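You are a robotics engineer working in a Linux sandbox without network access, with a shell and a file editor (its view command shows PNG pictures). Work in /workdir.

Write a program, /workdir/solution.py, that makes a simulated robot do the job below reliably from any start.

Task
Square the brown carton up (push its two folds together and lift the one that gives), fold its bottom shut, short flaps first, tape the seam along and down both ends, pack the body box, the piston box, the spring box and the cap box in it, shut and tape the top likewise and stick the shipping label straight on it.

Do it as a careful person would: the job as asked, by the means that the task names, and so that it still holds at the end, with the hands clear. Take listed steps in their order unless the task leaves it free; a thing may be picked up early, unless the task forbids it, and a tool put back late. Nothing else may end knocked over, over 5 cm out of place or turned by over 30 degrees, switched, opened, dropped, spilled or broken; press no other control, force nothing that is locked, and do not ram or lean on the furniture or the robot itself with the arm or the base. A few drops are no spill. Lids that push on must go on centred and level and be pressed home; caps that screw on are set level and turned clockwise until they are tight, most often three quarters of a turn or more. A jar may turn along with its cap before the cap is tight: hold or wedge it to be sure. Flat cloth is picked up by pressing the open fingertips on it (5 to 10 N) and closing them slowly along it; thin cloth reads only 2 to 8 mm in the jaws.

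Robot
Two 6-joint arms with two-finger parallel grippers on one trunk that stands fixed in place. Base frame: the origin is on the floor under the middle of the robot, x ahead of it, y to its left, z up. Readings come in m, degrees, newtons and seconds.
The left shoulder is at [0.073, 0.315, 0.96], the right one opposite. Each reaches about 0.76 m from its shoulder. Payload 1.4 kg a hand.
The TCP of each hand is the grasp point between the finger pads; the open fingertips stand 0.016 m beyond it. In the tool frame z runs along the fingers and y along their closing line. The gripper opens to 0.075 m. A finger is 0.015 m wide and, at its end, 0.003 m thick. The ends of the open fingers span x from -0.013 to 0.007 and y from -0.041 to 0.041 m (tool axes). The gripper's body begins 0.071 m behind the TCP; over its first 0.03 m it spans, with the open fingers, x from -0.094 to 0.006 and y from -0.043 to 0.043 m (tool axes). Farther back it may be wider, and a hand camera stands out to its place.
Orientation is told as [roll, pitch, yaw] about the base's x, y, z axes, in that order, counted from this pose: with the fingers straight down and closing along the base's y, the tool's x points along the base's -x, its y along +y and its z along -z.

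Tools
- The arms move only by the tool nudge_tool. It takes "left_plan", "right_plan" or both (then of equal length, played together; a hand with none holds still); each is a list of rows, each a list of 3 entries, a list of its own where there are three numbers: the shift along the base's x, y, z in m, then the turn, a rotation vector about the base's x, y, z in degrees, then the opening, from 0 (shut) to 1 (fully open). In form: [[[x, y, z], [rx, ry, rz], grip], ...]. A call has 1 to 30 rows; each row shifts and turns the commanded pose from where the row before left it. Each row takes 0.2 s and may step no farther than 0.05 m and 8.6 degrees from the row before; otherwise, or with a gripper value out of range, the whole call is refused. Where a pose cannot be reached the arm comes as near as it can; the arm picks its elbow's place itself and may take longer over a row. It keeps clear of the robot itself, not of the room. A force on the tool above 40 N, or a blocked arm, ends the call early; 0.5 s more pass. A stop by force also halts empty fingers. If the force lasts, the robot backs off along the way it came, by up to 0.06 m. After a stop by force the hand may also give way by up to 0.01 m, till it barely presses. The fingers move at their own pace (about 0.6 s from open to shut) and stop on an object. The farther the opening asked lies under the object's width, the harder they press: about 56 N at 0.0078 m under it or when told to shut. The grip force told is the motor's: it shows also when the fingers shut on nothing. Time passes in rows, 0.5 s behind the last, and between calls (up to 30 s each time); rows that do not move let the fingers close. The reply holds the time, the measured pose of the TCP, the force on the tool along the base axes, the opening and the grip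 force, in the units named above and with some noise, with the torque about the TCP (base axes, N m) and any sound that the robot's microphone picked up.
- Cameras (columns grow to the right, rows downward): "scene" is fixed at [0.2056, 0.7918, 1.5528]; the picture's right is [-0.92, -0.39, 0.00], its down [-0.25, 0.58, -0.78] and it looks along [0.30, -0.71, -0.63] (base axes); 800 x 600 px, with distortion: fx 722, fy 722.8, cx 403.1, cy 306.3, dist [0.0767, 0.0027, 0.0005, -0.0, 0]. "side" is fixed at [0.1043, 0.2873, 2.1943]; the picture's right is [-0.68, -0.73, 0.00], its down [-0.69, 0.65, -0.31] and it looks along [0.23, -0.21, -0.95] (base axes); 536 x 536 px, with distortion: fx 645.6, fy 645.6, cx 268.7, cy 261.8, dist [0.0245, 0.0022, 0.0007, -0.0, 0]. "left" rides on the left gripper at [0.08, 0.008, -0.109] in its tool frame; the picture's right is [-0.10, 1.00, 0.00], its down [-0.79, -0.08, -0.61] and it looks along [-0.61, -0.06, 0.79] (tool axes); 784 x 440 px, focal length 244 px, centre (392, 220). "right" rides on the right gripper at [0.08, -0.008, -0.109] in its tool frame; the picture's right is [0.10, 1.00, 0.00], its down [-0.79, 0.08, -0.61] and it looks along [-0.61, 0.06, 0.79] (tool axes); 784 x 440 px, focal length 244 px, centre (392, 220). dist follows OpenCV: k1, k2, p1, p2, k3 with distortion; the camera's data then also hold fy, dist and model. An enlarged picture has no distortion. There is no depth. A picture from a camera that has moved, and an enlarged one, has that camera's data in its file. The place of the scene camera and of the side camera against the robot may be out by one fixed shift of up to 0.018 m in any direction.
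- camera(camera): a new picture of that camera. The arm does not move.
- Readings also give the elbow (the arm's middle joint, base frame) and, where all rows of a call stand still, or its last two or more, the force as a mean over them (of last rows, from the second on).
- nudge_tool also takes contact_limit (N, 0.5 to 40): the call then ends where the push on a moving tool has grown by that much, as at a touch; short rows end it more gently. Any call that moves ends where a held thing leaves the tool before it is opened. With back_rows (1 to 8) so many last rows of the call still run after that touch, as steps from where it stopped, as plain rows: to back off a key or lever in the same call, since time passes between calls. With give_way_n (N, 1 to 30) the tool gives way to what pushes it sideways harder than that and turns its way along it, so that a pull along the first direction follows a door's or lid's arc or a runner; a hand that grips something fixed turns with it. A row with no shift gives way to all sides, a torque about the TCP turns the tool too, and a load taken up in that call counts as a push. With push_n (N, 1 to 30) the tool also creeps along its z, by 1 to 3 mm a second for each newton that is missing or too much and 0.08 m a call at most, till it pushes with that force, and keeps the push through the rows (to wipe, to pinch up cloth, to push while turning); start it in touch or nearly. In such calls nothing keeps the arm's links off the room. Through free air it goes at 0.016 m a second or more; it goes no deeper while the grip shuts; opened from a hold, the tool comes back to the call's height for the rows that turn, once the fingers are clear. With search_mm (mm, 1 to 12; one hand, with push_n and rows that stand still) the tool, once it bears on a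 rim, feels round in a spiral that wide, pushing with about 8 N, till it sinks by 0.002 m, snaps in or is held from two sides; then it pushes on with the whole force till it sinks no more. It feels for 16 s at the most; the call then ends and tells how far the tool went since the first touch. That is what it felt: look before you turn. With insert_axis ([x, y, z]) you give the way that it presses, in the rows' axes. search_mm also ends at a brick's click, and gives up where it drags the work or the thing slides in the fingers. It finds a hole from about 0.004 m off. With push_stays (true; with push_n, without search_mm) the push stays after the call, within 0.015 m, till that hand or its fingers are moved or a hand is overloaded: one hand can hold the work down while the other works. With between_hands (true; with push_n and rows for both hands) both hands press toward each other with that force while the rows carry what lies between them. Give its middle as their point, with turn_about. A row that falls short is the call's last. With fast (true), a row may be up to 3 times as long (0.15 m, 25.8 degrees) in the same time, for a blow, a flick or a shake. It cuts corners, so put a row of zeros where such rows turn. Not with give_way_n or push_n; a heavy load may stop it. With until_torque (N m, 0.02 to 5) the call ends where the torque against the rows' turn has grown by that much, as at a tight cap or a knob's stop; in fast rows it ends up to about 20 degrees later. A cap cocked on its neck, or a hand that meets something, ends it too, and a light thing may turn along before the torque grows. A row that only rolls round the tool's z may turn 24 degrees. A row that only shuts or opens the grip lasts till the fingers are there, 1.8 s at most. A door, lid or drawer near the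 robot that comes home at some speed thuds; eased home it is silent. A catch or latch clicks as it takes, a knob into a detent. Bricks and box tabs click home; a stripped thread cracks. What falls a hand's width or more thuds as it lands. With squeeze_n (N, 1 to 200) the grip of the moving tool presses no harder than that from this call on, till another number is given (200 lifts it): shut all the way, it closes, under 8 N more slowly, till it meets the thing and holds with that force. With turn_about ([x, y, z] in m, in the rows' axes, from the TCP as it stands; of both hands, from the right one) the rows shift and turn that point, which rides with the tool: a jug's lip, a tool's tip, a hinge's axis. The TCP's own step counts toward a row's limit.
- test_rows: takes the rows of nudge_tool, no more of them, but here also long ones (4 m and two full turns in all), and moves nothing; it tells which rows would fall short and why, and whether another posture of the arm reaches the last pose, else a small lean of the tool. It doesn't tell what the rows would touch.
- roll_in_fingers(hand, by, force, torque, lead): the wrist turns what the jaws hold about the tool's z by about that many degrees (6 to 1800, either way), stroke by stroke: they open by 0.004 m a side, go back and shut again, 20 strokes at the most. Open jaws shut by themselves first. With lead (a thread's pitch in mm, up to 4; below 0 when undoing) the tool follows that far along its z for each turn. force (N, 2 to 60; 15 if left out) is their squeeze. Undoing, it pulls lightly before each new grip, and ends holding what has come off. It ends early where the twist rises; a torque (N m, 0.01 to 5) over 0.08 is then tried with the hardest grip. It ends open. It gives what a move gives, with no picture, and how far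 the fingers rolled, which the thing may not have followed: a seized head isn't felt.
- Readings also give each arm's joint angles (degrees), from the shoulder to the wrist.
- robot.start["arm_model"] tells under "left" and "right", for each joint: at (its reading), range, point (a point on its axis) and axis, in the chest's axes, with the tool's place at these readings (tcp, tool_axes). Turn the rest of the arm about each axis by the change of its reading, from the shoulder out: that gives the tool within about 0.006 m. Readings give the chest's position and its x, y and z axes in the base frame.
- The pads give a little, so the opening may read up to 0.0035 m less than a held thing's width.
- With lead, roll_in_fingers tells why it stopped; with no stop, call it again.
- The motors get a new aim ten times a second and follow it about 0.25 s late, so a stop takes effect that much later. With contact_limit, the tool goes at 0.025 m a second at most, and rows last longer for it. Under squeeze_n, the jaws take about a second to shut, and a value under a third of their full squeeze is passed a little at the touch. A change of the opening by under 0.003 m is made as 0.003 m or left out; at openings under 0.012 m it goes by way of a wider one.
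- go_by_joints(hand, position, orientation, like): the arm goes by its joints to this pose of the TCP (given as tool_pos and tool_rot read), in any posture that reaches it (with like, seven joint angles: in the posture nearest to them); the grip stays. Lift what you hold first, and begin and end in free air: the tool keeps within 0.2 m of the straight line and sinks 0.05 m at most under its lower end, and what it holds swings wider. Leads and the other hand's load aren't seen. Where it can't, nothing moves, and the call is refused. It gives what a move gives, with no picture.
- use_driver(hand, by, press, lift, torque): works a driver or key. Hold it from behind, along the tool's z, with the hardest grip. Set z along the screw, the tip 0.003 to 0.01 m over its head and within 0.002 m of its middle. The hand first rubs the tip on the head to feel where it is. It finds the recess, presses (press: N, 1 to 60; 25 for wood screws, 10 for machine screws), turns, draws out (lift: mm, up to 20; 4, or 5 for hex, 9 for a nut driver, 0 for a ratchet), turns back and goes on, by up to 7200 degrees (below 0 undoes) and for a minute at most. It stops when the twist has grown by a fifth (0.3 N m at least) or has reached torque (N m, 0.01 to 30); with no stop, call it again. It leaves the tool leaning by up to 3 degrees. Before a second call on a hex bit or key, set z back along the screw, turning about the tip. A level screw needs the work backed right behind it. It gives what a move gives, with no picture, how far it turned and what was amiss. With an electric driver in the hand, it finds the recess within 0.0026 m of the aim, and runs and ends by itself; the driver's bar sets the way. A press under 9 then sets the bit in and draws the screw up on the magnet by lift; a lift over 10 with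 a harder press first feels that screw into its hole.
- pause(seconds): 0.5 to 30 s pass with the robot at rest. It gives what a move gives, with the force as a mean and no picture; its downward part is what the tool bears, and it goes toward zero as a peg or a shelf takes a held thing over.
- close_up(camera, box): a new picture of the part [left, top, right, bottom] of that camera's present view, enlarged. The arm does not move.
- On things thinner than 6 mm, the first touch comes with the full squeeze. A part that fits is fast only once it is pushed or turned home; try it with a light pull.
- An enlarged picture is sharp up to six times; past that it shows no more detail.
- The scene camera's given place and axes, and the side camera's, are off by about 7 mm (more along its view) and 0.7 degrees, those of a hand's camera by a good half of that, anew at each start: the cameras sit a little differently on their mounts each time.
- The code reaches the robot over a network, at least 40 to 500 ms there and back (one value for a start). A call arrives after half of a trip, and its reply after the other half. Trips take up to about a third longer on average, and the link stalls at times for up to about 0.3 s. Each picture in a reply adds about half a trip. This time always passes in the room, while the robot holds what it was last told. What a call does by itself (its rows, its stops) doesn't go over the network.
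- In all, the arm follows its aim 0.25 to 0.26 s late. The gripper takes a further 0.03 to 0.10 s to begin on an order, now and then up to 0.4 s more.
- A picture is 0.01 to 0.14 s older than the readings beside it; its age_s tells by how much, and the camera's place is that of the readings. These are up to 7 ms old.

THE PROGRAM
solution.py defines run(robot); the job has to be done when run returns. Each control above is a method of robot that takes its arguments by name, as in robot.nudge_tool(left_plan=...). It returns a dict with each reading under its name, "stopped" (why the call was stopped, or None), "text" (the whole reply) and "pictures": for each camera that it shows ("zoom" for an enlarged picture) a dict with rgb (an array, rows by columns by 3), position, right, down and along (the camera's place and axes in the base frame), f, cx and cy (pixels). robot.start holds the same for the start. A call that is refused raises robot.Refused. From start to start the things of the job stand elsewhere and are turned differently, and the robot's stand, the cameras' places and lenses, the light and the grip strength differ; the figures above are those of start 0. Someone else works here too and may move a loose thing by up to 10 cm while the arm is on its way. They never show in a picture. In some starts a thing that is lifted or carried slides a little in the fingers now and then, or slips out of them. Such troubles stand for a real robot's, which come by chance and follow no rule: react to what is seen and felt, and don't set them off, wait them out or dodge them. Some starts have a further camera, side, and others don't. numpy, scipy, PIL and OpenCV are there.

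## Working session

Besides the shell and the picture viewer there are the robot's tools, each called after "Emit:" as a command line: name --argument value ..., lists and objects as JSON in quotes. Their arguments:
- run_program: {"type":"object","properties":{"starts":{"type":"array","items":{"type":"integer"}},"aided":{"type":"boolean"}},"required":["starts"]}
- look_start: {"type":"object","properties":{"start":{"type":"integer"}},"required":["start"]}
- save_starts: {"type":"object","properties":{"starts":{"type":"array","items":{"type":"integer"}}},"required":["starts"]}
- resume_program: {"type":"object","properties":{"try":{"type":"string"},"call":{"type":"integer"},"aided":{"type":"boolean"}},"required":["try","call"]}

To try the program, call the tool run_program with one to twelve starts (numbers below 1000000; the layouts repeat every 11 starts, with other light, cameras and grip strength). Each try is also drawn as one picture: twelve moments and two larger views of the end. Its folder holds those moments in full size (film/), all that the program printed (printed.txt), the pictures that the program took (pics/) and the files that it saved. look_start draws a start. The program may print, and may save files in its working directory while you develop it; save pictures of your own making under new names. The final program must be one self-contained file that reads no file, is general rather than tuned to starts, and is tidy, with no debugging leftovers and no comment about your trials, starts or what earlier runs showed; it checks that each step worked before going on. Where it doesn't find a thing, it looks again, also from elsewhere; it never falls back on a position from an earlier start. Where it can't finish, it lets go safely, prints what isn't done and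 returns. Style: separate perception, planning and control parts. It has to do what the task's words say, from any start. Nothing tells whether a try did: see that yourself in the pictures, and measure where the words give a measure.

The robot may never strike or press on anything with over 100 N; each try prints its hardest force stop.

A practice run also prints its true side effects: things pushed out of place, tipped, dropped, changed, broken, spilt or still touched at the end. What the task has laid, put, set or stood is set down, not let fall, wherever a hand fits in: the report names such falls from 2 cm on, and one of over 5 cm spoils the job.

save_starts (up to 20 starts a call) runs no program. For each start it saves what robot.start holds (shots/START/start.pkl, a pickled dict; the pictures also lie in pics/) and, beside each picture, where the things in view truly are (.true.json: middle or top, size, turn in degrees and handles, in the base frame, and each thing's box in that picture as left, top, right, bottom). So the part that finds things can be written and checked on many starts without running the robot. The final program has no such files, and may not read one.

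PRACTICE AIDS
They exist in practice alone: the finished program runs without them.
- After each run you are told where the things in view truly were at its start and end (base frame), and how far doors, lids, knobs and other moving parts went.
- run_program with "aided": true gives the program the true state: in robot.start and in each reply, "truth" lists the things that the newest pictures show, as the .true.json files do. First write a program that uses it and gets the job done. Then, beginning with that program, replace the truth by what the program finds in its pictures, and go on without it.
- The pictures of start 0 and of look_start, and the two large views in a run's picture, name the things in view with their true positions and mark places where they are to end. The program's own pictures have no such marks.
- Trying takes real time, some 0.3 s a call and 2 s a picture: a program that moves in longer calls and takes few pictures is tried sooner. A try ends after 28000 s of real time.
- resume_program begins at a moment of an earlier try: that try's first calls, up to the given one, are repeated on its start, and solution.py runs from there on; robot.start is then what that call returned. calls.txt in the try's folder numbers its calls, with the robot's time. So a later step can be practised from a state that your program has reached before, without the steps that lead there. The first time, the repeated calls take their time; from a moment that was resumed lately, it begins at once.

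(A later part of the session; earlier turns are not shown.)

```bash
cd /workdir; cat src/sight.py src/model.py; cat exp/m1.py exp/j1.py
```

```text
# ---------------------------------------------------------------------------
# Perception: the cameras and where things are
# ---------------------------------------------------------------------------

ROBOT_LOOKS = [(Box(Pose((0.02, 0, 0.897)), (0.11, 0.44, 0.028)), 'dark'), (Box(Pose((-0.02, 0, 1.4)), (0.04, 0.04, 0.5)), 'dark')]
FIXED_ERROR, MOUNT_ERROR = [0.01, 0.01, 0.015] + [0.6] * 3, [0.003, 0.003, 0.005] + [0.3] * 3
ARM_ERROR = [0.5, 0.4, 0.4, 2.0, 1.6, 2.4, 0.008, 0.003, 0.002]
ROUGH, FINE = (0.04, 0.025, 0.015), (0.015, 0.008, 0.004, 0.004)


def slid(pose, x, y, yaw):
    return nudged(pose, vec(x, y, 0, 0, 0, yaw))


class Cameras:
    """Takes views, and works out how far the cameras and the arms' joints are from what is told of them."""

    def __init__(self, arms):
        pictures = arms.robot.start['pictures']
        self.fixed = [name for name in ('side', 'scene') if name in pictures]
        self.mount = {hand: arms.pose(hand).inv() * picture_pose(pictures[hand]) for hand in SIDE}
        self.error = {name: np.zeros(6) for name in self.fixed + list(SIDE)}
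        self.white = {}

    def take(self, arms, name):
        view = View(name, arms.picture(name), np.vstack([arms.spheres(hand) for hand in SIDE]), self.white.get(name))
        self.white[name] = view.white
        view.call = _N[0]  #DEV
        view.pose = self.place(view, self.error, arms.offset)
        return view

    def place(self, view, error, offset):
        name, pose = view.camera, view.given
        if name in SIDE:
            pose = forward(name, true_joints(name, pose * self.mount[name].inv(), offset[name])) * self.mount[name]
        return pose * Pose(error[name][:3], from_rotvec(error[name][3:]))

    def align(self, arms, world, views, reaches):
        """Make all views agree with each other, by the errors of the cameras and joints and the places of the things."""
        things, names = world.things(), list(self.error)
        spread = np.concatenate([MOUNT_ERROR if name in SIDE else FIXED_ERROR for name in names] + 2 * [ARM_ERROR] + len(things) * [(0.03, 0.03, 15)])
        values = np.concatenate([*self.error.values(), *arms.offset.values(), np.zeros(3 * len(things))])

        def state(trial):
            errors, offsets, moves = np.split(trial, [6 * len(names), -3 * len(things)])
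            poses = {name: slid(things[name], *move) for name, move in zip(things, moves.reshape(-1, 3))}
            return dict(zip(names, errors.reshape(-1, 6))), dict(zip(SIDE, offsets.reshape(2, -1))), poses

        def parts(poses):
            return [part for name, pose in poses.items() for part in world.looks(name, pose)]

        def misses(trial):
            error, offset, poses = state(trial)
            frames = frames_of(parts(poses))
            return np.concatenate([match.misses(frames, self.place(match.view, error, offset)) for match in matches])

        for reach in reaches:
            shown = parts(state(values)[2])
            matches = [Matches(view, shown, ROBOT_LOOKS, reach) for view in views]
            values, _ = solve(misses, values, spread, max(1.0, reach / 0.005), 2)
            self.error, arms.offset, poses = state(values)
            for view in views:
                view.pose = self.place(view, self.error, arms.offset)
        self.matches, self.frames = matches, frames_of(parts(poses))  #DEV
        for name, pose in poses.items():
            world.note(name, pose)
        return (np.abs(misses(values)) < 2).sum() / (sum(len(match.expected) for match in matches) + 5)


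class Eyes:
    """Keeps the world's things where the cameras see them."""

    LEAST_MARK = {'carton': 0.3, 'gun': 0.25, 'label': 0.25, **dict.fromkeys(GOODS, 0.2), 'tray': 0.1}
    LEAST_SUPPORT = 0.5

    def __init__(self, arms, world):
        self.arms, self.world, self.cameras = arms, world, Cameras(arms)

    def take(self, *names):
        return [self.cameras.take(self.arms, name) for name in names]

    def look(self, name):
        """New views of a thing: from the fixed cameras, and from each hand that bears nothing and faces it."""
        arms, names = self.arms, list(self.cameras.fixed)
        FRESH.clear()  #DEV
        corners = np.vstack([box.corners() for box, _ in self.world.looks(name, self.world.things()[name])])
        for hand in SIDE:
            right, down, along = ((arms.pose(hand) * self.cameras.mount[hand]).inv() * corners).T
            facing = (np.abs(right) < 1.55 * along) & (down > -0.88 * along) & (down < 0.3 * along) & (along < 0.7)
            if facing.mean() > 0.3 and not arms.goal[hand][1].any() and arms.load[hand] is None:
                names.append(hand)
        return self.take(*names)

    def others(self, name):
        return ROBOT_LOOKS + [part for other, pose in self.world.things().items() if other != name for part in self.world.looks(other, pose)]

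    def discover(self, views):
        """Search the whole bench for the things as they lie before the job. Gives the names of those that do not show."""
        world = self.world
        for name in self.LEAST_MARK:
            if name in world.things() or (name == 'tray' and len(world.goods) < len(GOODS)):
                continue
            lying = Pose((-WIDTH / 2 if name == 'carton' else 0, 0, TABLE_Z + HEIGHTS[name]))
            near, radius = (np.mean([pose.p for pose in world.goods.values()], axis=0), 0.05) if name == 'tray' else ((0.5, 0), 0.8)
            place, mark = search(views, world.looks(name, lying), [box for box, _ in self.others(name)], near, radius)
            log('   search', name, (place * lying).p, heading(place.R[:, 0]), mark)  #DEV
            if mark > self.LEAST_MARK[name]:
                world.note(name, place * lying)
                if name == 'carton':
                    self.cameras.align(self.arms, world, views, ROUGH + FINE[1:2])
        return [name for name in self.LEAST_MARK if name not in world.things()]

    def calibrate(self, views):
        """Make many views agree, and read off them what only shows then. Tells whether they do agree."""
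        world = self.world
        self.cameras.align(self.arms, world, views, ROUGH + FINE[:2])
        boxes = [box for box, _ in self.others('carton')]
        turned = world.carton * Pose((WIDTH, 0, 0), rot(Z, 180))
        world.carton = max(world.carton, turned, key=lambda pose: self._slit(views, pose, boxes))
        support = self.cameras.align(self.arms, world, views, FINE)
        white = bench_map(views, 'white', TABLE_Z, boxes + world.carton_boxes())[:, np.abs(BENCH_Y - world.tray.p[1] + 0.3) < 0.4]
        rise = np.convolve(white.mean(axis=1), [1, 1, 1, 0, -1, -1, -1], 'same')
        world.edge = BENCH_X[np.where((BENCH_X > 0.19) & (BENCH_X < world.tray.p[0] - TRAY_HALF[1]), rise, -1).argmax()] + 0.008
        world.gun_home = world.gun
        log('   calibrated', support, 'edge', world.edge, world.edge - world.tray.p[0], 'slit', self._slit(views, world.carton, boxes))  #DEV
        return support > 0.65

    @staticmethod
    def _slit(views, blank, boxes):
        """How dark a line shows where the upper flaps of a blank in this pose would part."""
        points = blank * np.array([(WIDTH - LENGTH / 2 + x, end * y, 0.011) for x in (-0.012, 0, 0.012) for end in (1, -1) for y in np.linspace(0.06, 0.115, 6)])
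        dips = [0.0]
        for view in views:
            left, line, right = view.share('light', view.project(points)[None]).reshape(3, -1)
            dips += list(((left + right) / 2 - line)[view.shows(points, boxes).reshape(3, -1).all(axis=0)])
        return np.mean(dips)

    def _fit(self, name, views, pose, opening, flaps, reaches):
        """A thing's pose, and the carton's opening and flaps, fitted from these; with the share of the outline that shows there."""
        def state(values):
            if len(values) == 3:
                return slid(pose, *values), opening, flaps
            return slid(pose, *values[:3]), opening + values[3], {key: flaps.get(key, 0.0) + more for key, more in zip(FLAPS, values[4:])}

        spread = [0.03, 0.03, 15]
        if name == 'carton' and opening > 5:
            spread += [self.world.slack()] + [3 if abs(wrap(flaps.get(key, 0), 90)) < 15 else 10 for key in FLAPS]
        values, doubt, support = fit(views, lambda values: looks(name, *state(values)), spread, self.others(name), reaches)
        return support * min(1.0, 0.004 / doubt[:2].max()), *state(values)

    def _guesses(self, name, views, pose, opening, flaps):
        """Poses to fit a thing from that is not where it was: the same way up, wherever its colours show nearby."""
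        corners = np.vstack([box.corners() for box, _ in looks(name, pose, opening, flaps)])
        middle = Pose((*(corners.min(axis=0) + corners.max(axis=0))[:2] / 2, 0), rot(Z, heading(pose.R[:, np.abs(pose.R[2]).argmin()])))
        parts = looks(name, middle.inv() * pose, opening, flaps)
        if name == 'carton':
            half = np.abs(middle.inv() * corners).max(axis=0)
            parts = [(Box(Pose((0, 0, (half[2] + TABLE_Z) / 2)), (*half[:2], 0)), 'brown')]
        place, _ = search(views, parts, [box for box, _ in self.others(name)], middle.p, 0.25)
        turn = heading(place.R[:, 0]) - heading(middle.R[:, 0])
        turns = [0, wrap(turn, 180) if name == 'carton' or name in GOODS else turn]
        return [Pose(place.p, rot(Z, turn) @ middle.R) * middle.inv() * pose for turn in turns]

    def follow(self, name, *states, views=None):
        """See where a thing is now. For the carton, further (pose, opening, flaps) that it may have can be given. Tells whether it showed."""
        world, views = self.world, views or self.look(name)
        states = [(world.things()[name], world.opening, world.flaps), *states]
        fits = [self._fit(name, views, *state, FINE) for state in states]
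        if max(found[0] for found in fits) < self.LEAST_SUPPORT + 0.15:
            for pose, *shape in states:
                fits += [self._fit(name, views, guess, *shape, ROUGH + FINE[1:]) for guess in [pose] + self._guesses(name, views, pose, *shape)]
        support, pose, opening, flaps = max(fits, key=lambda found: found[0])
        judge(self, name, views, states, fits)  #DEV
        if support > self.LEAST_SUPPORT:
            world.note(name, pose)
            world.opening, world.flaps = opening, flaps
        return support > self.LEAST_SUPPORT


# ---------------------------------------------------------------------------
# The things of the job
# ---------------------------------------------------------------------------

CARD = 0.004
LENGTH, WIDTH, DEPTH, FLAP = 0.21, 0.15, 0.096, 0.076
SHORT_INSET, FLAP_GAP = 0.004, 0.0025
GOODS = {'body box': 'red', 'piston box': 'green', 'spring box': 'yellow', 'cap box': 'blue'}
GOODS_HALF = vec(0.024, 0.044, 0.017)
FLAPS = list(itertools.product(('front', 'back', 'left', 'right'), (-1, 1)))


def wall_frames(opening):
    """Each wall's middle on its inner face, in the carton's axes: x round the tube, y along it, z inward.

    The carton's axes lie in the middle of its front wall, whose bottom flap is at -y and whose inside faces +z."""
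    up = vec(math.cos(math.radians(opening)), 0, math.sin(math.radians(opening)))
    a, b = vec(-LENGTH / 2, 0, CARD / 2), vec(LENGTH / 2, 0, CARD / 2)
    return {'front': Pose((a + b) / 2), 'right': Pose(b + WIDTH / 2 * up, rot(Y, -opening)),
            'back': Pose((a + b) / 2 + WIDTH * up, rot(Y, 180)), 'left': Pose(a + WIDTH / 2 * up, rot(Y, 180 - opening))}


def carton_boxes(pose, opening, flaps):
    """The walls and flaps as blocks. `flaps` gives the inward fold of each (wall, end); the bottom end is -1."""
    boxes = {}
    for wall, frame in wall_frames(opening).items():
        short = wall in ('left', 'right')
        half_span, half_depth = (WIDTH if short else LENGTH) / 2, DEPTH / 2 - SHORT_INSET * short
        frame = pose * frame
        boxes[wall] = Box(frame * Pose((0, 0, -CARD / 2)), (half_span, half_depth, CARD / 2))
        for end in (-1, 1):
            hinge = frame * Pose((0, end * half_depth, 0), rot(X, end * flaps.get((wall, end), 0.0)))
            boxes[wall, end] = Box(hinge * Pose((0, end * FLAP / 2, -CARD / 2)), (half_span - FLAP_GAP, FLAP / 2, CARD / 2))
    return boxes


TRAY_HALF = vec(0.095, 0.125, 0.0055)
FEEDER_HALF = vec(0.06, 0.059, 0.0375)
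LABEL_HALF = vec(0.038, 0.057, 0.0003)
GUN_HEIGHT = 0.029
ROLL, ROLLER, HANDLE = vec(0.0355, 0.009, 0), vec(0.142, -0.052, 0), vec(-0.0895, -0.018, 0)


def gun_boxes(pose):
    """The tape gun as blocks. Its axes: x from the handle to the nose, z along the axle of the roll."""
    roll = [Box(Pose(ROLL, rot(Z, angle)), (0.052, 0.030, GUN_HEIGHT)) for angle in (0, 60, 120)]
    nose = Box(Pose((0.115, -0.032, 0), rot(Z, -35)), (0.045, 0.015, GUN_HEIGHT))
    return [box.moved(pose) for box in roll + [nose, Box(Pose(HANDLE), (0.0625, 0.011, 0.017))]]


def disc(middle, radius, half_height):
    """Blocks that together make an upright cylinder."""
    return [Box(Pose(middle, rot(Z, angle)), (0.99 * radius, 0.267 * radius, half_height)) for angle in range(0, 180, 30)]


# How the things look: blocks in their own axes, each with its colour.
LOOKS = {name: [(Box(Pose(), GOODS_HALF), colour), (Box(Pose(GOODS_HALF * Z), (0.02, 0.022, 0.0002)), 'white')] for name, colour in GOODS.items()}
LOOKS['tray'] = [(Box(Pose(), TRAY_HALF), 'dark')]
LOOKS['label'] = [(Box(Pose((0, 0.03, -0.038)), FEEDER_HALF - (0.001, 0.005, 0)), 'dark'), (Box(Pose(), LABEL_HALF), 'white')]
LOOKS['gun'] = ([(box, 'brown') for box in disc(ROLL, 0.0535, 0.025)] + [(box, 'red') for box in disc(ROLL + 0.025 * Z, 0.035, 0.001)]
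                + [(Box(Pose(HANDLE), (0.064, 0.0096, 0.015)), 'red'), (Box(Pose((0.112, -0.032, 0), rot(Z, -35)), (0.04, 0.012, 0.025)), None)])
HEIGHTS = {'carton': CARD / 2, 'tray': TRAY_HALF[2], 'label': 0.0755, 'gun': GUN_HEIGHT, **dict.fromkeys(GOODS, 0.005 + GOODS_HALF[2])}


def looks(name, pose, opening, flaps):
    if name == 'carton':
        return [(box, 'brown') for box in carton_boxes(pose, opening, flaps).values()]
    return [(box.moved(pose), colour) for box, colour in LOOKS[name]]


class World:
    """What is known of the things on the bench, and the room that they leave to the arms."""

    def __init__(self):
        self.carton = self.gun = self.gun_home = self.label = self.tray = self.edge = None
        self.goods, self.opening, self.flaps = {}, 2.0, {}

    def things(self):
        things = {'carton': self.carton, 'gun': self.gun, 'label': self.label, 'tray': self.tray, **self.goods}
        return {name: pose for name, pose in things.items() if pose is not None}

    def note(self, name, pose):
        if name in GOODS:
            self.goods[name] = pose
        else:
            setattr(self, name, pose)

    def looks(self, name, pose):
        return looks(name, pose, self.opening, self.flaps)

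    def standing(self):
        return abs(self.carton.R[2, 1]) > 0.7

    def slack(self):
        """By how many degrees the carton's opening may change unnoticed."""
        return 0.2 if self.flaps.get(('front', -1), 0) > 70 else 3.0 if self.standing() else 10.0

    def fixtures(self):
        """What stays in place, with the board behind the bench's working part and the basket and the wall to its right."""
        (x, y, _), feeder = self.tray.p, self.label
        board = Box(Pose((x + 0.25, y - 0.30, TABLE_Z), rot(Y, 25)) * Pose((0.05, 0, 0.18)), (0.05, 0.26, 0.19))
        basket = Box(Pose((x + 0.215, y - 0.795, TABLE_Z)), (0.125, 0.15, 0.08))
        wall = Box(Pose((0.5, feeder.p[1] - 0.42, 1.0)), (1, 0.2, 1))
        return TRUNK + [board, basket, wall, Box(self.tray, TRAY_HALF), Box(feeder * Pose((0, 0.013, -0.0375)), FEEDER_HALF + (0, 0.013, 0))]

    def clutter(self, gun=True):
        return self.fixtures() + [Box(pose, GOODS_HALF) for pose in self.goods.values()] + (gun_boxes(self.gun) if gun and self.gun else [])

    def carton_boxes(self):
        return list(carton_boxes(self.carton, self.opening, self.flaps).values())

    def room(self, gun=True):
        return Room([TABLE] + self.clutter(gun) + self.carton_boxes())
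CP = []
def begin(robot, resume=None):
    robot = Counted(robot)
    if resume:
        arms = Arms(robot); P = restore(*resume, arms)['packer']; P.arms = P.eyes.arms = arms; P.eyes.world = P.world; _CAMS['all'] = P.eyes.cameras.fixed
    else:
        P = Packer(robot); arms = P.arms
    WORLD.append(P.world)
    def cp(name):
        checkpoint(name, arms, {'packer': P})
    CP[:] = [cp]
    return P, arms, P.world, cp
def peek(P, hand, target, eye, name, radius=0.09):
    arms = P.arms
    arms.travel(P.world.room(), **{hand: plan_look(P.world.room(), hand, target, eye, arms.shape(hand))})
    _CAMS[hand] = arms.picture(hand); zoom(arms, hand, target, radius, name)
def peek_tape(P):
    rim = rim_of(P.world.carton)[0]
    peek(P, 'left', rim * vec(0.11, 0, -0.02), rim * vec(0.22, -0.10, 0.08), 'near')
    peek(P, 'left', rim * vec(-0.11, 0, -0.02), rim * vec(-0.19, -0.14, 0.08), 'far')
def job(robot, resume=None, first=0, last=None):
    go(begin(robot, resume)[0], first, last)
def go(P, first=0, last=None):
    names = [name for name, _ in P.steps()]
    try:
        for name, step in P.steps()[names.index(first) if first else 0:names.index(last) + 1 if last else None]:
            t = time.process_time(); step(); CP[0](name); log('   cpu', time.process_time() - t)
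    except (Failed, AssertionError) as e:
        log('!! FAILED', _N[0], e)
    except Exception:
        import traceback; log('!! FAILED', _N[0], traceback.format_exc())
if DRY:
    exec(open('/workdir/src/keys.py').read())
    def _survey(P):
        n = which(P.arms.robot); w = P.world; L = _LAYOUT[n % 11]; G = {0: (0.595, -0.225, 0), 7: (0.467, -0.293, 0), 9: (0.535, -0.29, 0)}
        for k, name in NAMES.items():
            w.note(k, Pose(L[name]['centre'], rot(Z, L[name]['yaw'])) if name in L else Pose((*G[n % 11][:2], 0.769)))
        w.edge, w.gun_home = w.tray.p[0] - 0.16, w.gun; P.arms.travel(UNKNOWN_ROOM, **REST)
    def _follow(E, name, *states, views=None):
        if states and E.world.opening < 5: E.world.opening = states[0][1]
        if E.world.opening == 88: E.world.opening = 90
        return True
    Packer.survey, Eyes.follow = _survey, _follow
    Packer.look_label = Packer.watch = lambda *a: None
    spy = lambda arms: None
def run(robot):
    job(robot)
```

```bash
cd /workdir; cat src/vision.py; cat src/dev.py
```

```text
# ---------------------------------------------------------------------------
# Perception: pictures and outlines
# ---------------------------------------------------------------------------

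# Colours by their tint (log red/green, log green/blue, against white): hue in degrees, its tolerance, least strength.
COLOURS = {'brown': (55, 17, 0.19), 'tape': (56, 12, 0.54), 'red': (3, 20, 0.42), 'green': (146, 28, 0.27),
           'yellow': (79, 11, 0.5), 'blue': (-132, 28, 0.3)}


def ramp(values, width):
    return np.clip(values / width + 0.5, 0, 1)


def nearest_axes(matrix):
    u, _, v = np.linalg.svd(matrix)
    return u @ v


def picture_pose(picture):
    return Pose(picture['position'], nearest_axes(np.array([picture[k] for k in ('right', 'down', 'along')], float).T))


class View:
    """A picture, with the place and axes (right, down, along) of its camera and the spheres of the arms that hide parts of it."""

    def __init__(self, camera, picture, spheres, white=None):
        self.camera, self.spheres = camera, spheres
        self.pose = self.given = picture_pose(picture)
        self.focus = vec(picture['f'], picture.get('fy', picture['f']))
        self.centre = vec(picture['cx'], picture['cy'])
        self.bend = (list(picture.get('dist', ())) + [0.0] * 2)[:2]
        self.rgb, self.size = np.array(picture['rgb'], np.uint8), vec(*picture['rgb'].shape[1::-1])
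        self.white = self._white(self._tint()[::4, ::4].reshape(-1, 3)) if white is None else white
        self._shares = {}

    def _tint(self):
        logs = np.log(cv2.GaussianBlur(self.rgb.astype(np.float32), (0, 0), 0.6) + 6)
        return np.dstack([logs[..., 0] - logs[..., 1], logs[..., 1] - logs[..., 2], logs.mean(axis=2)])

    @staticmethod
    def _white(tints):
        """The tint of the plain, light surfaces that fill much of any picture."""
        light = tints[tints[:, 2] > np.percentile(tints[:, 2], 40)]
        white = np.zeros(3)
        for limit in (0.3, 0.2, 0.12):
            near = light[np.hypot(*(light[:, :2] - white[:2]).T) < limit]
            white = np.median(near, axis=0) if len(near) > 20 else white
        return white

    def _share(self, colour):
        """How much each pixel is of this colour, or how light it is, from 0 to 255."""
        if colour not in self._shares:
            a, b, light = np.moveaxis(self._tint() - self.white.astype(np.float32), 2, 0)
            strength = np.hypot(a, b)
            if colour == 'light':
                share = ramp(light + 0.8, 2.5)
            elif colour == 'dark':
                share = ramp(-0.55 - light, 0.7) * ramp(0.27 - strength, 0.1)
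            elif colour == 'white':
                share = ramp(light + 0.5, 1.0) * ramp(0.19 - strength, 0.15)
            else:
                hue, spread, weakest = COLOURS[colour]
                off = np.abs(wrap(np.degrees(np.arctan2(b, a)) - hue))
                share = ramp(spread - off, 8) * ramp(strength - weakest, 0.7 * weakest)
            self._shares[colour] = np.round(255 * share).astype(np.uint8)
        return self._shares[colour]

    def depth(self, points):
        return (points - self.pose.p) @ self.pose.R[:, 2]

    def project(self, points, pose=None):
        pose = pose or self.pose
        local = (np.atleast_2d(points) - pose.p) @ pose.R
        flat = local[:, :2] / np.maximum(local[:, 2:], 0.01)
        if self.bend[0]:
            square = np.minimum((flat ** 2).sum(axis=1, keepdims=True), 2)
            flat = flat * (1 + self.bend[0] * square + self.bend[1] * square ** 2)
        return self.centre + self.focus * flat

    def rays(self, pixels):
        bent = flat = (np.atleast_2d(pixels) - self.centre) / self.focus
        for _ in range(4 if self.bend[0] else 0):
            square = np.minimum((flat ** 2).sum(axis=1, keepdims=True), 2)
            flat = bent / (1 + self.bend[0] * square + self.bend[1] * square ** 2)
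        rays = np.column_stack([flat, np.ones(len(flat))]) @ self.pose.R.T
        return rays / np.linalg.norm(rays, axis=1, keepdims=True)

    def share(self, colour, pixels):
        """How much the picture is of this colour at these places (rows by columns by 2), from 0 to 1; not a number beyond its border."""
        shares = cv2.remap(self._share(colour), pixels.astype(np.float32), None, cv2.INTER_LINEAR) / 255
        return np.where(np.all((pixels >= 0) & (pixels <= self.size - 1), axis=2), shares, np.nan)

    def shows(self, points, boxes):
        """Which of the points are in the picture, with none of the blocks and no arm in front of them."""
        pixels, eye = self.project(points), self.pose.p
        shown = (self.depth(points) > 0.03) & np.all((pixels > 2) & (pixels < self.size - 3), axis=1)
        distance = np.linalg.norm(points[shown] - eye, axis=1)
        rays = (points[shown] - eye) / distance[:, None]
        middles, radii = self.spheres[:, :3] - eye, self.spheres[:, 3] + 0.004
        square = (middles ** 2).sum(axis=1)
        along = rays @ middles.T
        nearest = np.clip(along, 0, distance[:, None])
        hidden = (square - nearest * (2 * along - nearest) < radii ** 2) & (square > (radii + 0.016) ** 2)
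        shown[shown] = ~hidden.any(axis=1) & (hits(boxes, eye, rays).min(axis=0) > distance - 0.003)
        return shown


def hits(boxes, eye, rays):
    """How far each ray goes till it meets each block (blocks by rays); infinite where it misses."""
    axes = np.array([box.frame.R for box in boxes])
    halves = np.array([box.half for box in boxes])[:, None]
    start = (eye - np.array([box.frame.p for box in boxes]))[:, None] @ axes
    slope = rays @ axes + 1e-12
    a, b = (-halves - start) / slope, (halves - start) / slope
    near, far = np.minimum(a, b).max(axis=2), np.maximum(a, b).min(axis=2)
    return np.where((near <= far) & (far > 0), near, np.inf)


def rims(box, eye, spacing):
    """Points along the edges that outline a block from the eye, with their directions, in the block's axes."""
    local = (eye - box.frame.p) @ box.frame.R
    points, directions = [np.zeros((0, 3))], [np.zeros((0, 3))]
    for k in range(3):
        i, j = (k + 1) % 3, (k + 2) % 3
        n = int(2 * box.half[k] / spacing)
        for si, sj in itertools.product((-1, 1), repeat=2):
            if n and (si * local[i] > box.half[i]) != (sj * local[j] > box.half[j]):
                row = np.zeros((n, 3))
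                row[:, i], row[:, j], row[:, k] = si * box.half[i], sj * box.half[j], ((np.arange(n) + 0.5) * 2 / n - 1) * box.half[k]
                points.append(row)
                directions.append(np.tile(np.eye(3)[k], (n, 1)))
    return np.vstack(points), np.vstack(directions)


def frames_of(parts):
    return np.array([box.frame.R for box, _ in parts]), np.array([box.frame.p for box, _ in parts])


class Matches:
    """Points on the outlines of parts (blocks with their colours), each with the place where a view shows that outline.

    The other parts only hide them, or lie behind them in the same colour."""

    STEPS, DEPTH = 5, 3

    def __init__(self, view, parts, others, reach, spacing=0.008):
        boxes, eye = [box for box, _ in parts + others], view.pose.p
        colours = np.array([colour or '' for _, colour in parts + others])
        found = [(i, *rims(box, eye, spacing)) for i, (box, colour) in enumerate(parts) if colour]
        self.view, self.index = view, np.concatenate([np.full(len(local), i) for i, local, _ in found])
        self.local = np.vstack([local for _, local, _ in found])
        axes, middles = frames_of(parts)
        points = self.points(axes, middles)
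        ahead = points + 1e-3 * np.einsum('nij,nj->ni', axes[self.index], np.vstack([along for _, _, along in found]))
        pixels = view.project(points)
        normals = (view.project(ahead) - pixels) @ [[0, 1], [-1, 0]]
        normals /= np.linalg.norm(normals, axis=1, keepdims=True) + 1e-12
        normals *= np.where(((pixels - view.project(middles)[self.index]) * normals).sum(axis=1) < 0, -1, 1)[:, None]
        grain = np.maximum(view.depth(points), 0.03) / view.focus[0]
        keep = view.shows(points, boxes)
        for beyond in (1.5, 4.0):
            behind = hits(boxes, eye, view.rays((pixels + beyond * normals)[keep]))
            keep[keep] = np.isinf(behind.min(axis=0)) | (colours[behind.argmin(axis=0)] != colours[self.index[keep]])
        self.expected = self.index[keep]
        shift, quality = np.zeros(len(points)), np.zeros(len(points))
        for colour in set(colours[self.expected]):
            chosen = keep & (colours[self.index] == colour)
            shift[chosen], quality[chosen] = self._search(colour, pixels[chosen], normals[chosen], reach / grain[chosen])
        keep &= quality > 0.35
        noise = 0.6 + (0.001 if view.camera in SIDE else 0.0004) / grain
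        self.index, self.local, self.slopes = self.index[keep], self.local[keep], (normals / noise[:, None])[keep]
        self.targets = (pixels + shift[:, None] * normals)[keep]

    def points(self, axes, middles):
        return np.einsum('nij,nj->ni', axes[self.index], self.local) + middles[self.index]

    def _search(self, colour, pixels, normals, reach):
        """Where along each normal the colour ends, and how clearly."""
        pace = np.maximum(reach / self.STEPS, 0.8)
        steps = np.arange(-self.STEPS - self.DEPTH, self.STEPS + self.DEPTH + 1)
        profile = self.view.share(colour, pixels[:, None] + steps[:, None] * (pace[:, None] * normals)[:, None])
        kernel = np.r_[np.ones(self.DEPTH), 0, -np.ones(self.DEPTH)] / self.DEPTH
        drop = np.nan_to_num(np.lib.stride_tricks.sliding_window_view(profile, len(kernel), axis=1) @ kernel)
        top = (drop * (1 - 0.4 * np.abs(steps[self.DEPTH:-self.DEPTH]) / self.STEPS)).argmax(axis=1)
        between = (steps[1:] + steps[:-1]) / 2
        falls = np.maximum(np.nan_to_num(-np.diff(profile, axis=1)), 0) ** 2 * (np.abs(between - (top - self.STEPS)[:, None]) < 2)
        return pace * (falls @ between) / (falls.sum(axis=1) + 1e-9), drop[np.arange(len(top)), top]

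    def misses(self, frames, pose=None):
        """How far the outlines lie from the places found, with the parts in these frames, in units of the usual error."""
        return ((self.view.project(self.points(*frames), pose) - self.targets) * self.slopes).sum(axis=1)


def solve(misses, start, spread, scale, rounds=3):
    """Robust least squares: values that make the misses small, drawn weakly toward zero, and how unsure each of them stays."""
    values = np.array(start, float)
    for _ in range(rounds):
        now = misses(values)
        slope = np.array([(misses(values + 1e-3 * step) - now) / 1e-3 for step in np.diag(spread)])
        weighted = slope / (scale ** 2 + now ** 2) / 6
        doubt = np.linalg.inv(weighted @ slope.T + np.eye(len(values)))
        values = values - spread * (doubt @ (weighted @ now + values / spread))
    return values, spread * np.sqrt(np.diag(doubt))


def fit(views, shape, spread, others, reaches):
    """The values for which the parts `shape(values)` fit the views, how unsure they are, and the share of the outline that is seen there."""
    values = np.zeros(len(spread))
    for reach in reaches:
        parts = shape(values)
        matches = [Matches(view, parts, others, reach) for view in views]

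        def misses(trial):
            frames = frames_of(shape(trial))
            return np.concatenate([match.misses(frames) for match in matches])

        values, doubt = solve(misses, values, np.array(spread, float), max(1.0, reach / 0.005))
    return values, doubt, (np.abs(misses(values)) < 2).sum() / (sum(len(match.expected) for match in matches) + 5)


CELL = 0.005
BENCH_X, BENCH_Y = np.arange(0.1, 0.9, CELL), np.arange(-0.75, 0.75, CELL)


def bench_map(views, colour, height, boxes):
    """For each spot at this height over the bench, how much the views speak for (up to 0.5) or against this colour there."""
    points = np.stack(np.meshgrid(BENCH_X, BENCH_Y, [height], indexing='ij'), axis=-1).reshape(-1, 3)
    shape = len(BENCH_X), len(BENCH_Y)
    total, count = np.zeros(shape), np.full(shape, 0.15)
    for view in views:
        sight = view.pose.p - points
        weight = (view.shows(points, boxes) * (sight[:, 2] / np.linalg.norm(sight, axis=1)) ** 2).reshape(shape)
        total += weight * np.nan_to_num(view.share(colour, view.project(points).reshape(*shape, 2)) - 0.5)
        count += weight
    return total / count


def search(views, parts, boxes, near, radius):
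    """Where on the bench the parts, given about the base's z axis, are seen best: a shift with a turn, and a mark up to 1."""
    size = math.ceil(max(np.hypot(*box.corners()[:, :2].T).max() for box, _ in parts) / CELL) + 5
    colours = sorted({colour for _, colour in parts if colour})
    maps = [bench_map(views, colour, np.mean([box.corners()[:, 2].max() for box, own in parts if own == colour]), boxes) for colour in colours]
    allowed = np.hypot(BENCH_X[:, None] - near[0], BENCH_Y - near[1]) < radius
    options = []
    for yaw in range(0, 360, 10):
        paint, score = np.zeros((2 * size + 1,) * 2, np.uint8), 0.0
        for box, colour in parts:
            if colour:
                corners = np.round(16 * (size + (box.corners() @ rot(Z, yaw).T)[:, 1::-1] / CELL)).astype(np.int32)
                cv2.fillConvexPoly(paint, cv2.convexHull(corners), colours.index(colour) + 1, shift=4)
        for k, evidence in enumerate(maps):
            inside = paint == k + 1
            ring = cv2.dilate(inside.astype(np.uint8), np.ones((9, 9))) - inside
            score = score + cv2.filter2D(evidence, -1, inside / inside.sum() - ring / ring.sum(), borderType=cv2.BORDER_CONSTANT)
        i, j = np.unravel_index(np.where(allowed, score, -1).argmax(), score.shape)
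        options.append((Pose((BENCH_X[i], BENCH_Y[j], 0), rot(Z, yaw)), score[i, j] / len(maps)))
    return max(options, key=lambda option: option[1])

# ---- development helpers ----
from PIL import Image
import pickle, time, sys, os
np.set_printoptions(precision=3, suppress=True, linewidth=170)
_LOG = open('log.txt', 'w')
T = {}; FRESH = {}; GAUGE = [None]
DRY = os.getcwd().endswith('dry')
_N = [0]
def log(*a):
    print(*[round(x, 3) if isinstance(x, float) else x for x in a], file=_LOG, flush=True)
def truth(r):
    for D in (T, FRESH): D.update({t['name'].replace('brown carton ', ''): t for t in r.get('truth') or []})
class Counted:
    def __init__(self, robot, n=0):
        self._r = robot; self.start = robot.start; self.Refused = robot.Refused; _N[0] = n; truth(robot.start)
    def __getattr__(self, name):
        def call(**kw):
            r = getattr(self._r, name)(**kw); _N[0] += 1; truth(r); return r
        return call
def angles():
    t = T
    if 'brown carton' in t:
        log('      ', ' '.join('%s=%.0f' % (''.join(w[0] for w in n.replace('back', 'k').split()[:2]), t[n]['now']) for n in sorted(t, key=lambda n: n.split()[1:2]) if 'now' in t[n] and (abs(t[n]['now']) > 1.5) and n not in ('back wall', 'right wall')), '|', *[t['brown carton'][k] for k in ('centre', 'yaw', 'tilt')])
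QUIET = [False]; WORLD = []
def trace(arms, ways):
    r = arms.reading
    f = lambda v, k=1: ' '.join('%.0f' % (k * x) for x in v)
    out = []
    for h, way in ways.items():
        P, W = arms.pose(h), forward(h, way[-1][0])
        out.append('%s %s e %s/%s F %s w%.0f' % (h[0].upper(), f(P.p, 1000), f(P.p - W.p, 1000), f(rotvec(P.R @ W.R.T)), f(r[h + '_force']), 1000 * r[h + '_width']))
        m = min(inverse(h, forward(h, q))[1] for q, _ in way)
        if m < 2: log('   !! margin', _N[0], h, round(m, 1), way[-1][0].round())
    if not QUIET[0]: log(_N[0], sys._getframe(3).f_code.co_name[:8], 't%.0f' % r['clock'], ' | '.join(out))
    extra = [l[:150] for l in r['text'].split('\n') if l and not l.startswith(('left_', 'right_', 'chest', 'clock', 'left joints', 'right joints', 'stops so far'))]
    if extra or r['stopped']:
        log('   !! STOP' if r['stopped'] else '   !', _N[0], (r['stopped'] or '')[:110], extra)
    n = len(next(iter(ways.values())))
    c = min(clearance(*[arm_spheres(h, ways[h][i][0] if h in ways else arms.joints(h), arms.shape(h)) for h in SIDE]) for i in range(n))
    if WORLD and WORLD[0].edge and sys._getframe(3).f_code.co_name not in ('steer', 'bend', 'push', 'lift_fold', 'pinch', 'carry_by_flap', 'fold_long_flaps', 'fold_short_flaps'):
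        room = WORLD[0].room()
        for h, way in ways.items():
            g = min(room.gap(arm_spheres(h, q, arms.shape(h))[7:FINGERS.start]) for q, _ in way[-1:] + way[::3])
            if g < 0: log('   !! body', _N[0], sys._getframe(3).f_code.co_name, h, round(g, 3))
    if c < 0.02: log('   !! arms', _N[0], round(c, 3))
def seen(arms, reply):
    pass
_CAMS = {}
def project(pic, pts):
    d = np.atleast_2d(pts) - pic['position']; z = d @ pic['along']
    return np.c_[pic['cx'] + pic['f'] * (d @ pic['right']) / z, pic['cy'] + pic['f'] * (d @ pic['down']) / z]
def keep(arms, pic, name):
    Image.fromarray(pic['rgb']).save(name + '.png')
    pickle.dump({'pic': {k: v for k, v in pic.items() if k != 'rgb'}, 'state': {k: v for k, v in arms.reading.items() if k not in ('pictures', 'truth')}, 'truth': dict(T)}, open(name + '.pkl', 'wb'))
def shot(arms, cam, name):
    pic = arms.picture(cam); keep(arms, pic, name); return pic
def zoom(arms, cam, point, radius, name):
    if cam not in _CAMS:
        _CAMS[cam] = (arms.robot.start.get('pictures') or {}).get(cam) or arms.picture(cam)
    pic = _CAMS[cam]
    u, v = project(pic, point)[0]
    s = radius * pic['f'] / np.linalg.norm(point - pic['position'])
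    H, W = pic['rgb'].shape[:2]
    sx, sy = min(s * W / H, W / 2), min(s, H / 2)
    u, v = np.clip(u, sx, W - sx), np.clip(v, sy, H - sy)
    keep(arms, arms.picture(cam, [u - sx, v - sy, u + sx, v + sy]), name)
def _pack(v):
    if isinstance(v, Pose): return ('Pose', v.p, v.R)
    if isinstance(v, dict): return {k: _pack(x) for k, x in v.items()}
    if isinstance(v, (tuple, list)): return type(v)(_pack(x) for x in v)
    if type(v).__module__ not in ('builtins', 'numpy') and hasattr(v, '__dict__'): return ('Obj', type(v).__name__, _pack({k: x for k, x in vars(v).items() if k not in ('arms', 'matches', 'frames') and (k != 'world' or type(v).__name__ == 'Packer')}))
    return v
def _unpack(v):
    if isinstance(v, tuple) and len(v) == 3 and isinstance(v[0], str) and v[0] == 'Pose': return Pose(v[1], v[2])
    if isinstance(v, tuple) and len(v) == 3 and isinstance(v[0], str) and v[0] == 'Obj':
        o = object.__new__(globals()[v[1]]); vars(o).update(_unpack(v[2])); return o
    if isinstance(v, dict): return {k: _unpack(x) for k, x in v.items()}
    if isinstance(v, (tuple, list)): return type(v)(_unpack(x) for x in v)
    return v
def checkpoint(name, arms, state):
    log('== checkpoint', name, 'call', _N[0])
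    pickle.dump(_pack({'n': _N[0], 'arms': {k: v for k, v in vars(arms).items() if k not in ('robot', 'reading')}, 'state': state, 'gauge': GAUGE[0], 'T': dict(T)}), open('cp_%s.pkl' % name, 'wb'))
def restore(run, name, arms):
    S = _unpack(pickle.load(open(('/workdir/runs/%s/cp_%s.pkl' if 'start' in run else '/workdir/tmp/%s/cp_%s.pkl') % (run, name), 'rb')))
    GAUGE[0] = S['gauge']; vars(arms).update(S['arms']); _N[0] = S['n']
    if os.getcwd().endswith('dry'):
        arms.robot._r.P = dict(arms.order); arms.reading = arms.robot._r.reply()
    for k, v in S['T'].items(): T.setdefault(k, v)
    return S['state']

NAMES = {'carton': 'brown carton', 'gun': 'red tape gun', 'label': 'shipping label', 'tray': 'grey goods tray', **{k: k for k in GOODS}}
def gauge(P):
    things = P.world.things(); use = [k for k in things if NAMES[k] in T]
    if not use: return
    a = np.array([things[k].p for k in use]); b = np.array([T[NAMES[k]]['centre'] for k in use]); b[:, 2] = a[:, 2]
    u, _, v = np.linalg.svd((b - b.mean(0))[:, :2].T @ (a - a.mean(0))[:, :2]); R = np.eye(3); R[:2, :2] = u @ v
    G = GAUGE[0] = Pose(b.mean(0) - R @ a.mean(0), R)
    log('   gauge', (1000 * (G * vec(.45, 0, 0) - (.45, 0, 0))).round(1), heading(R[:, 0]), dict(zip(use, (1000 * (G * a - b))[:, :2].round().tolist())), P.arms.offset)
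def true_carton(F):
    opening = F['left wall']['now'] if 'left wall' in F else 180 - F['back wall']['now'] if 'back wall' in F else T.get('left wall', {'now': 2})['now']
    flaps = {(w, e): T[n]['now'] for w, e in FLAPS for n in ['%s %s flap' % (w, 'top' if e > 0 else 'bottom')] if n in T}
    a, b = [], []
    for k, box in carton_boxes(Pose(), opening, flaps).items():
        name = 'brown carton' if k == 'front' else k + ' wall' if isinstance(k, str) else '%s %s flap' % (k[0], 'top' if k[1] > 0 else 'bottom')
        if name in F: a.append(box.frame.p); b.append(F[name]['centre'])
    if len(a) < 3: return None, opening, flaps
    a, b = np.array(a), np.array(b)
    u, _, v = np.linalg.svd((b - b.mean(0)).T @ (a - a.mean(0))); R = u @ np.diag([1, 1, np.linalg.det(u @ v)]) @ v
    return (GAUGE[0] or Pose()).inv() * Pose(b.mean(0) - R @ a.mean(0), R), opening, flaps
def flap_text(flaps, seen=None):
    return ' '.join('%s%s=%.0f%s' % (w.replace('back', 'k')[0], 'bt'[e > 0], v, '' if seen is None else '/%.0f' % seen.get((w, e), 0)) for (w, e), v in sorted(flaps.items(), key=lambda i: i[0][::-1]) if (abs(v) > 1.5 if seen is None else abs(v - seen.get((w, e), 0)) > 4))
def spy(arms):
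    FRESH.clear(); arms.picture('side' if 'side' in _CAMS.setdefault('all', list(arms.robot.start.get('pictures') or ['side'])) else 'scene')
    if FRESH:
        C, opening, flaps = true_carton(FRESH)
        if C: log('   spy', C * BODY_MIDDLE, 'x', C.R[:, 0].round(2), 'y', C.R[:, 1].round(2), 'open %.0f' % opening, flap_text(flaps))
def judge(eyes, name, views, states, fits):
    support, pose, opening, flaps = max(fits, key=lambda f: f[0]); f = lambda v: ' '.join('%.1f' % x for x in v)
    mid = BODY_MIDDLE if name == 'carton' and opening > 50 else vec(0, 0, 0)
    text = '%s (%s) at %s h%.0f from prior %s %.1f' % ('/'.join('%.2f' % x[0] for x in fits), ''.join(v.camera[:2] for v in views), (pose * mid).round(3), heading(pose.R[:, np.abs(pose.R[2]).argmin() if name != 'carton' else 0 if abs(pose.R[2, 0]) < .7 else 1]), (1000 * (pose * mid - states[0][0] * mid))[:2].round(), states[0][0].gap(pose)[1])
    C = None
    if name == 'carton' and FRESH:
        C, o, F = true_carton(FRESH); text += ' open %.0f/%.0f %s' % (o, opening, flap_text(F, flaps))
    elif NAMES[name] in FRESH:
        t = FRESH[NAMES[name]]; C = (GAUGE[0] or Pose()).inv() * Pose(t['centre'], rot(Z, t['yaw'])); text += ' tilt %s' % t['tilt']
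        if name in GOODS and C.gap(pose)[1] > 90: C = C * Pose(R=rot(Z, 180))
    if C:
        e, r = 1000 * (pose * mid - C * mid), rotvec(pose.R @ C.R.T); text += ' ERR %s | %s' % (f(e), f(r))
        if np.linalg.norm(e) > 5 or np.linalg.norm(r) > 3.5: text += ' !!'
    log('   see', _N[0], name, text)
    pickle.dump(_pack({'name': name, 'states': states, 'world': eyes.world, 'true': C, 'truth': dict(FRESH), 'views': [(v.camera, v.call, v.pose, v.spheres, v.white) for v in views]}), open('see_%04d.pkl' % _N[0], 'wb'))
```

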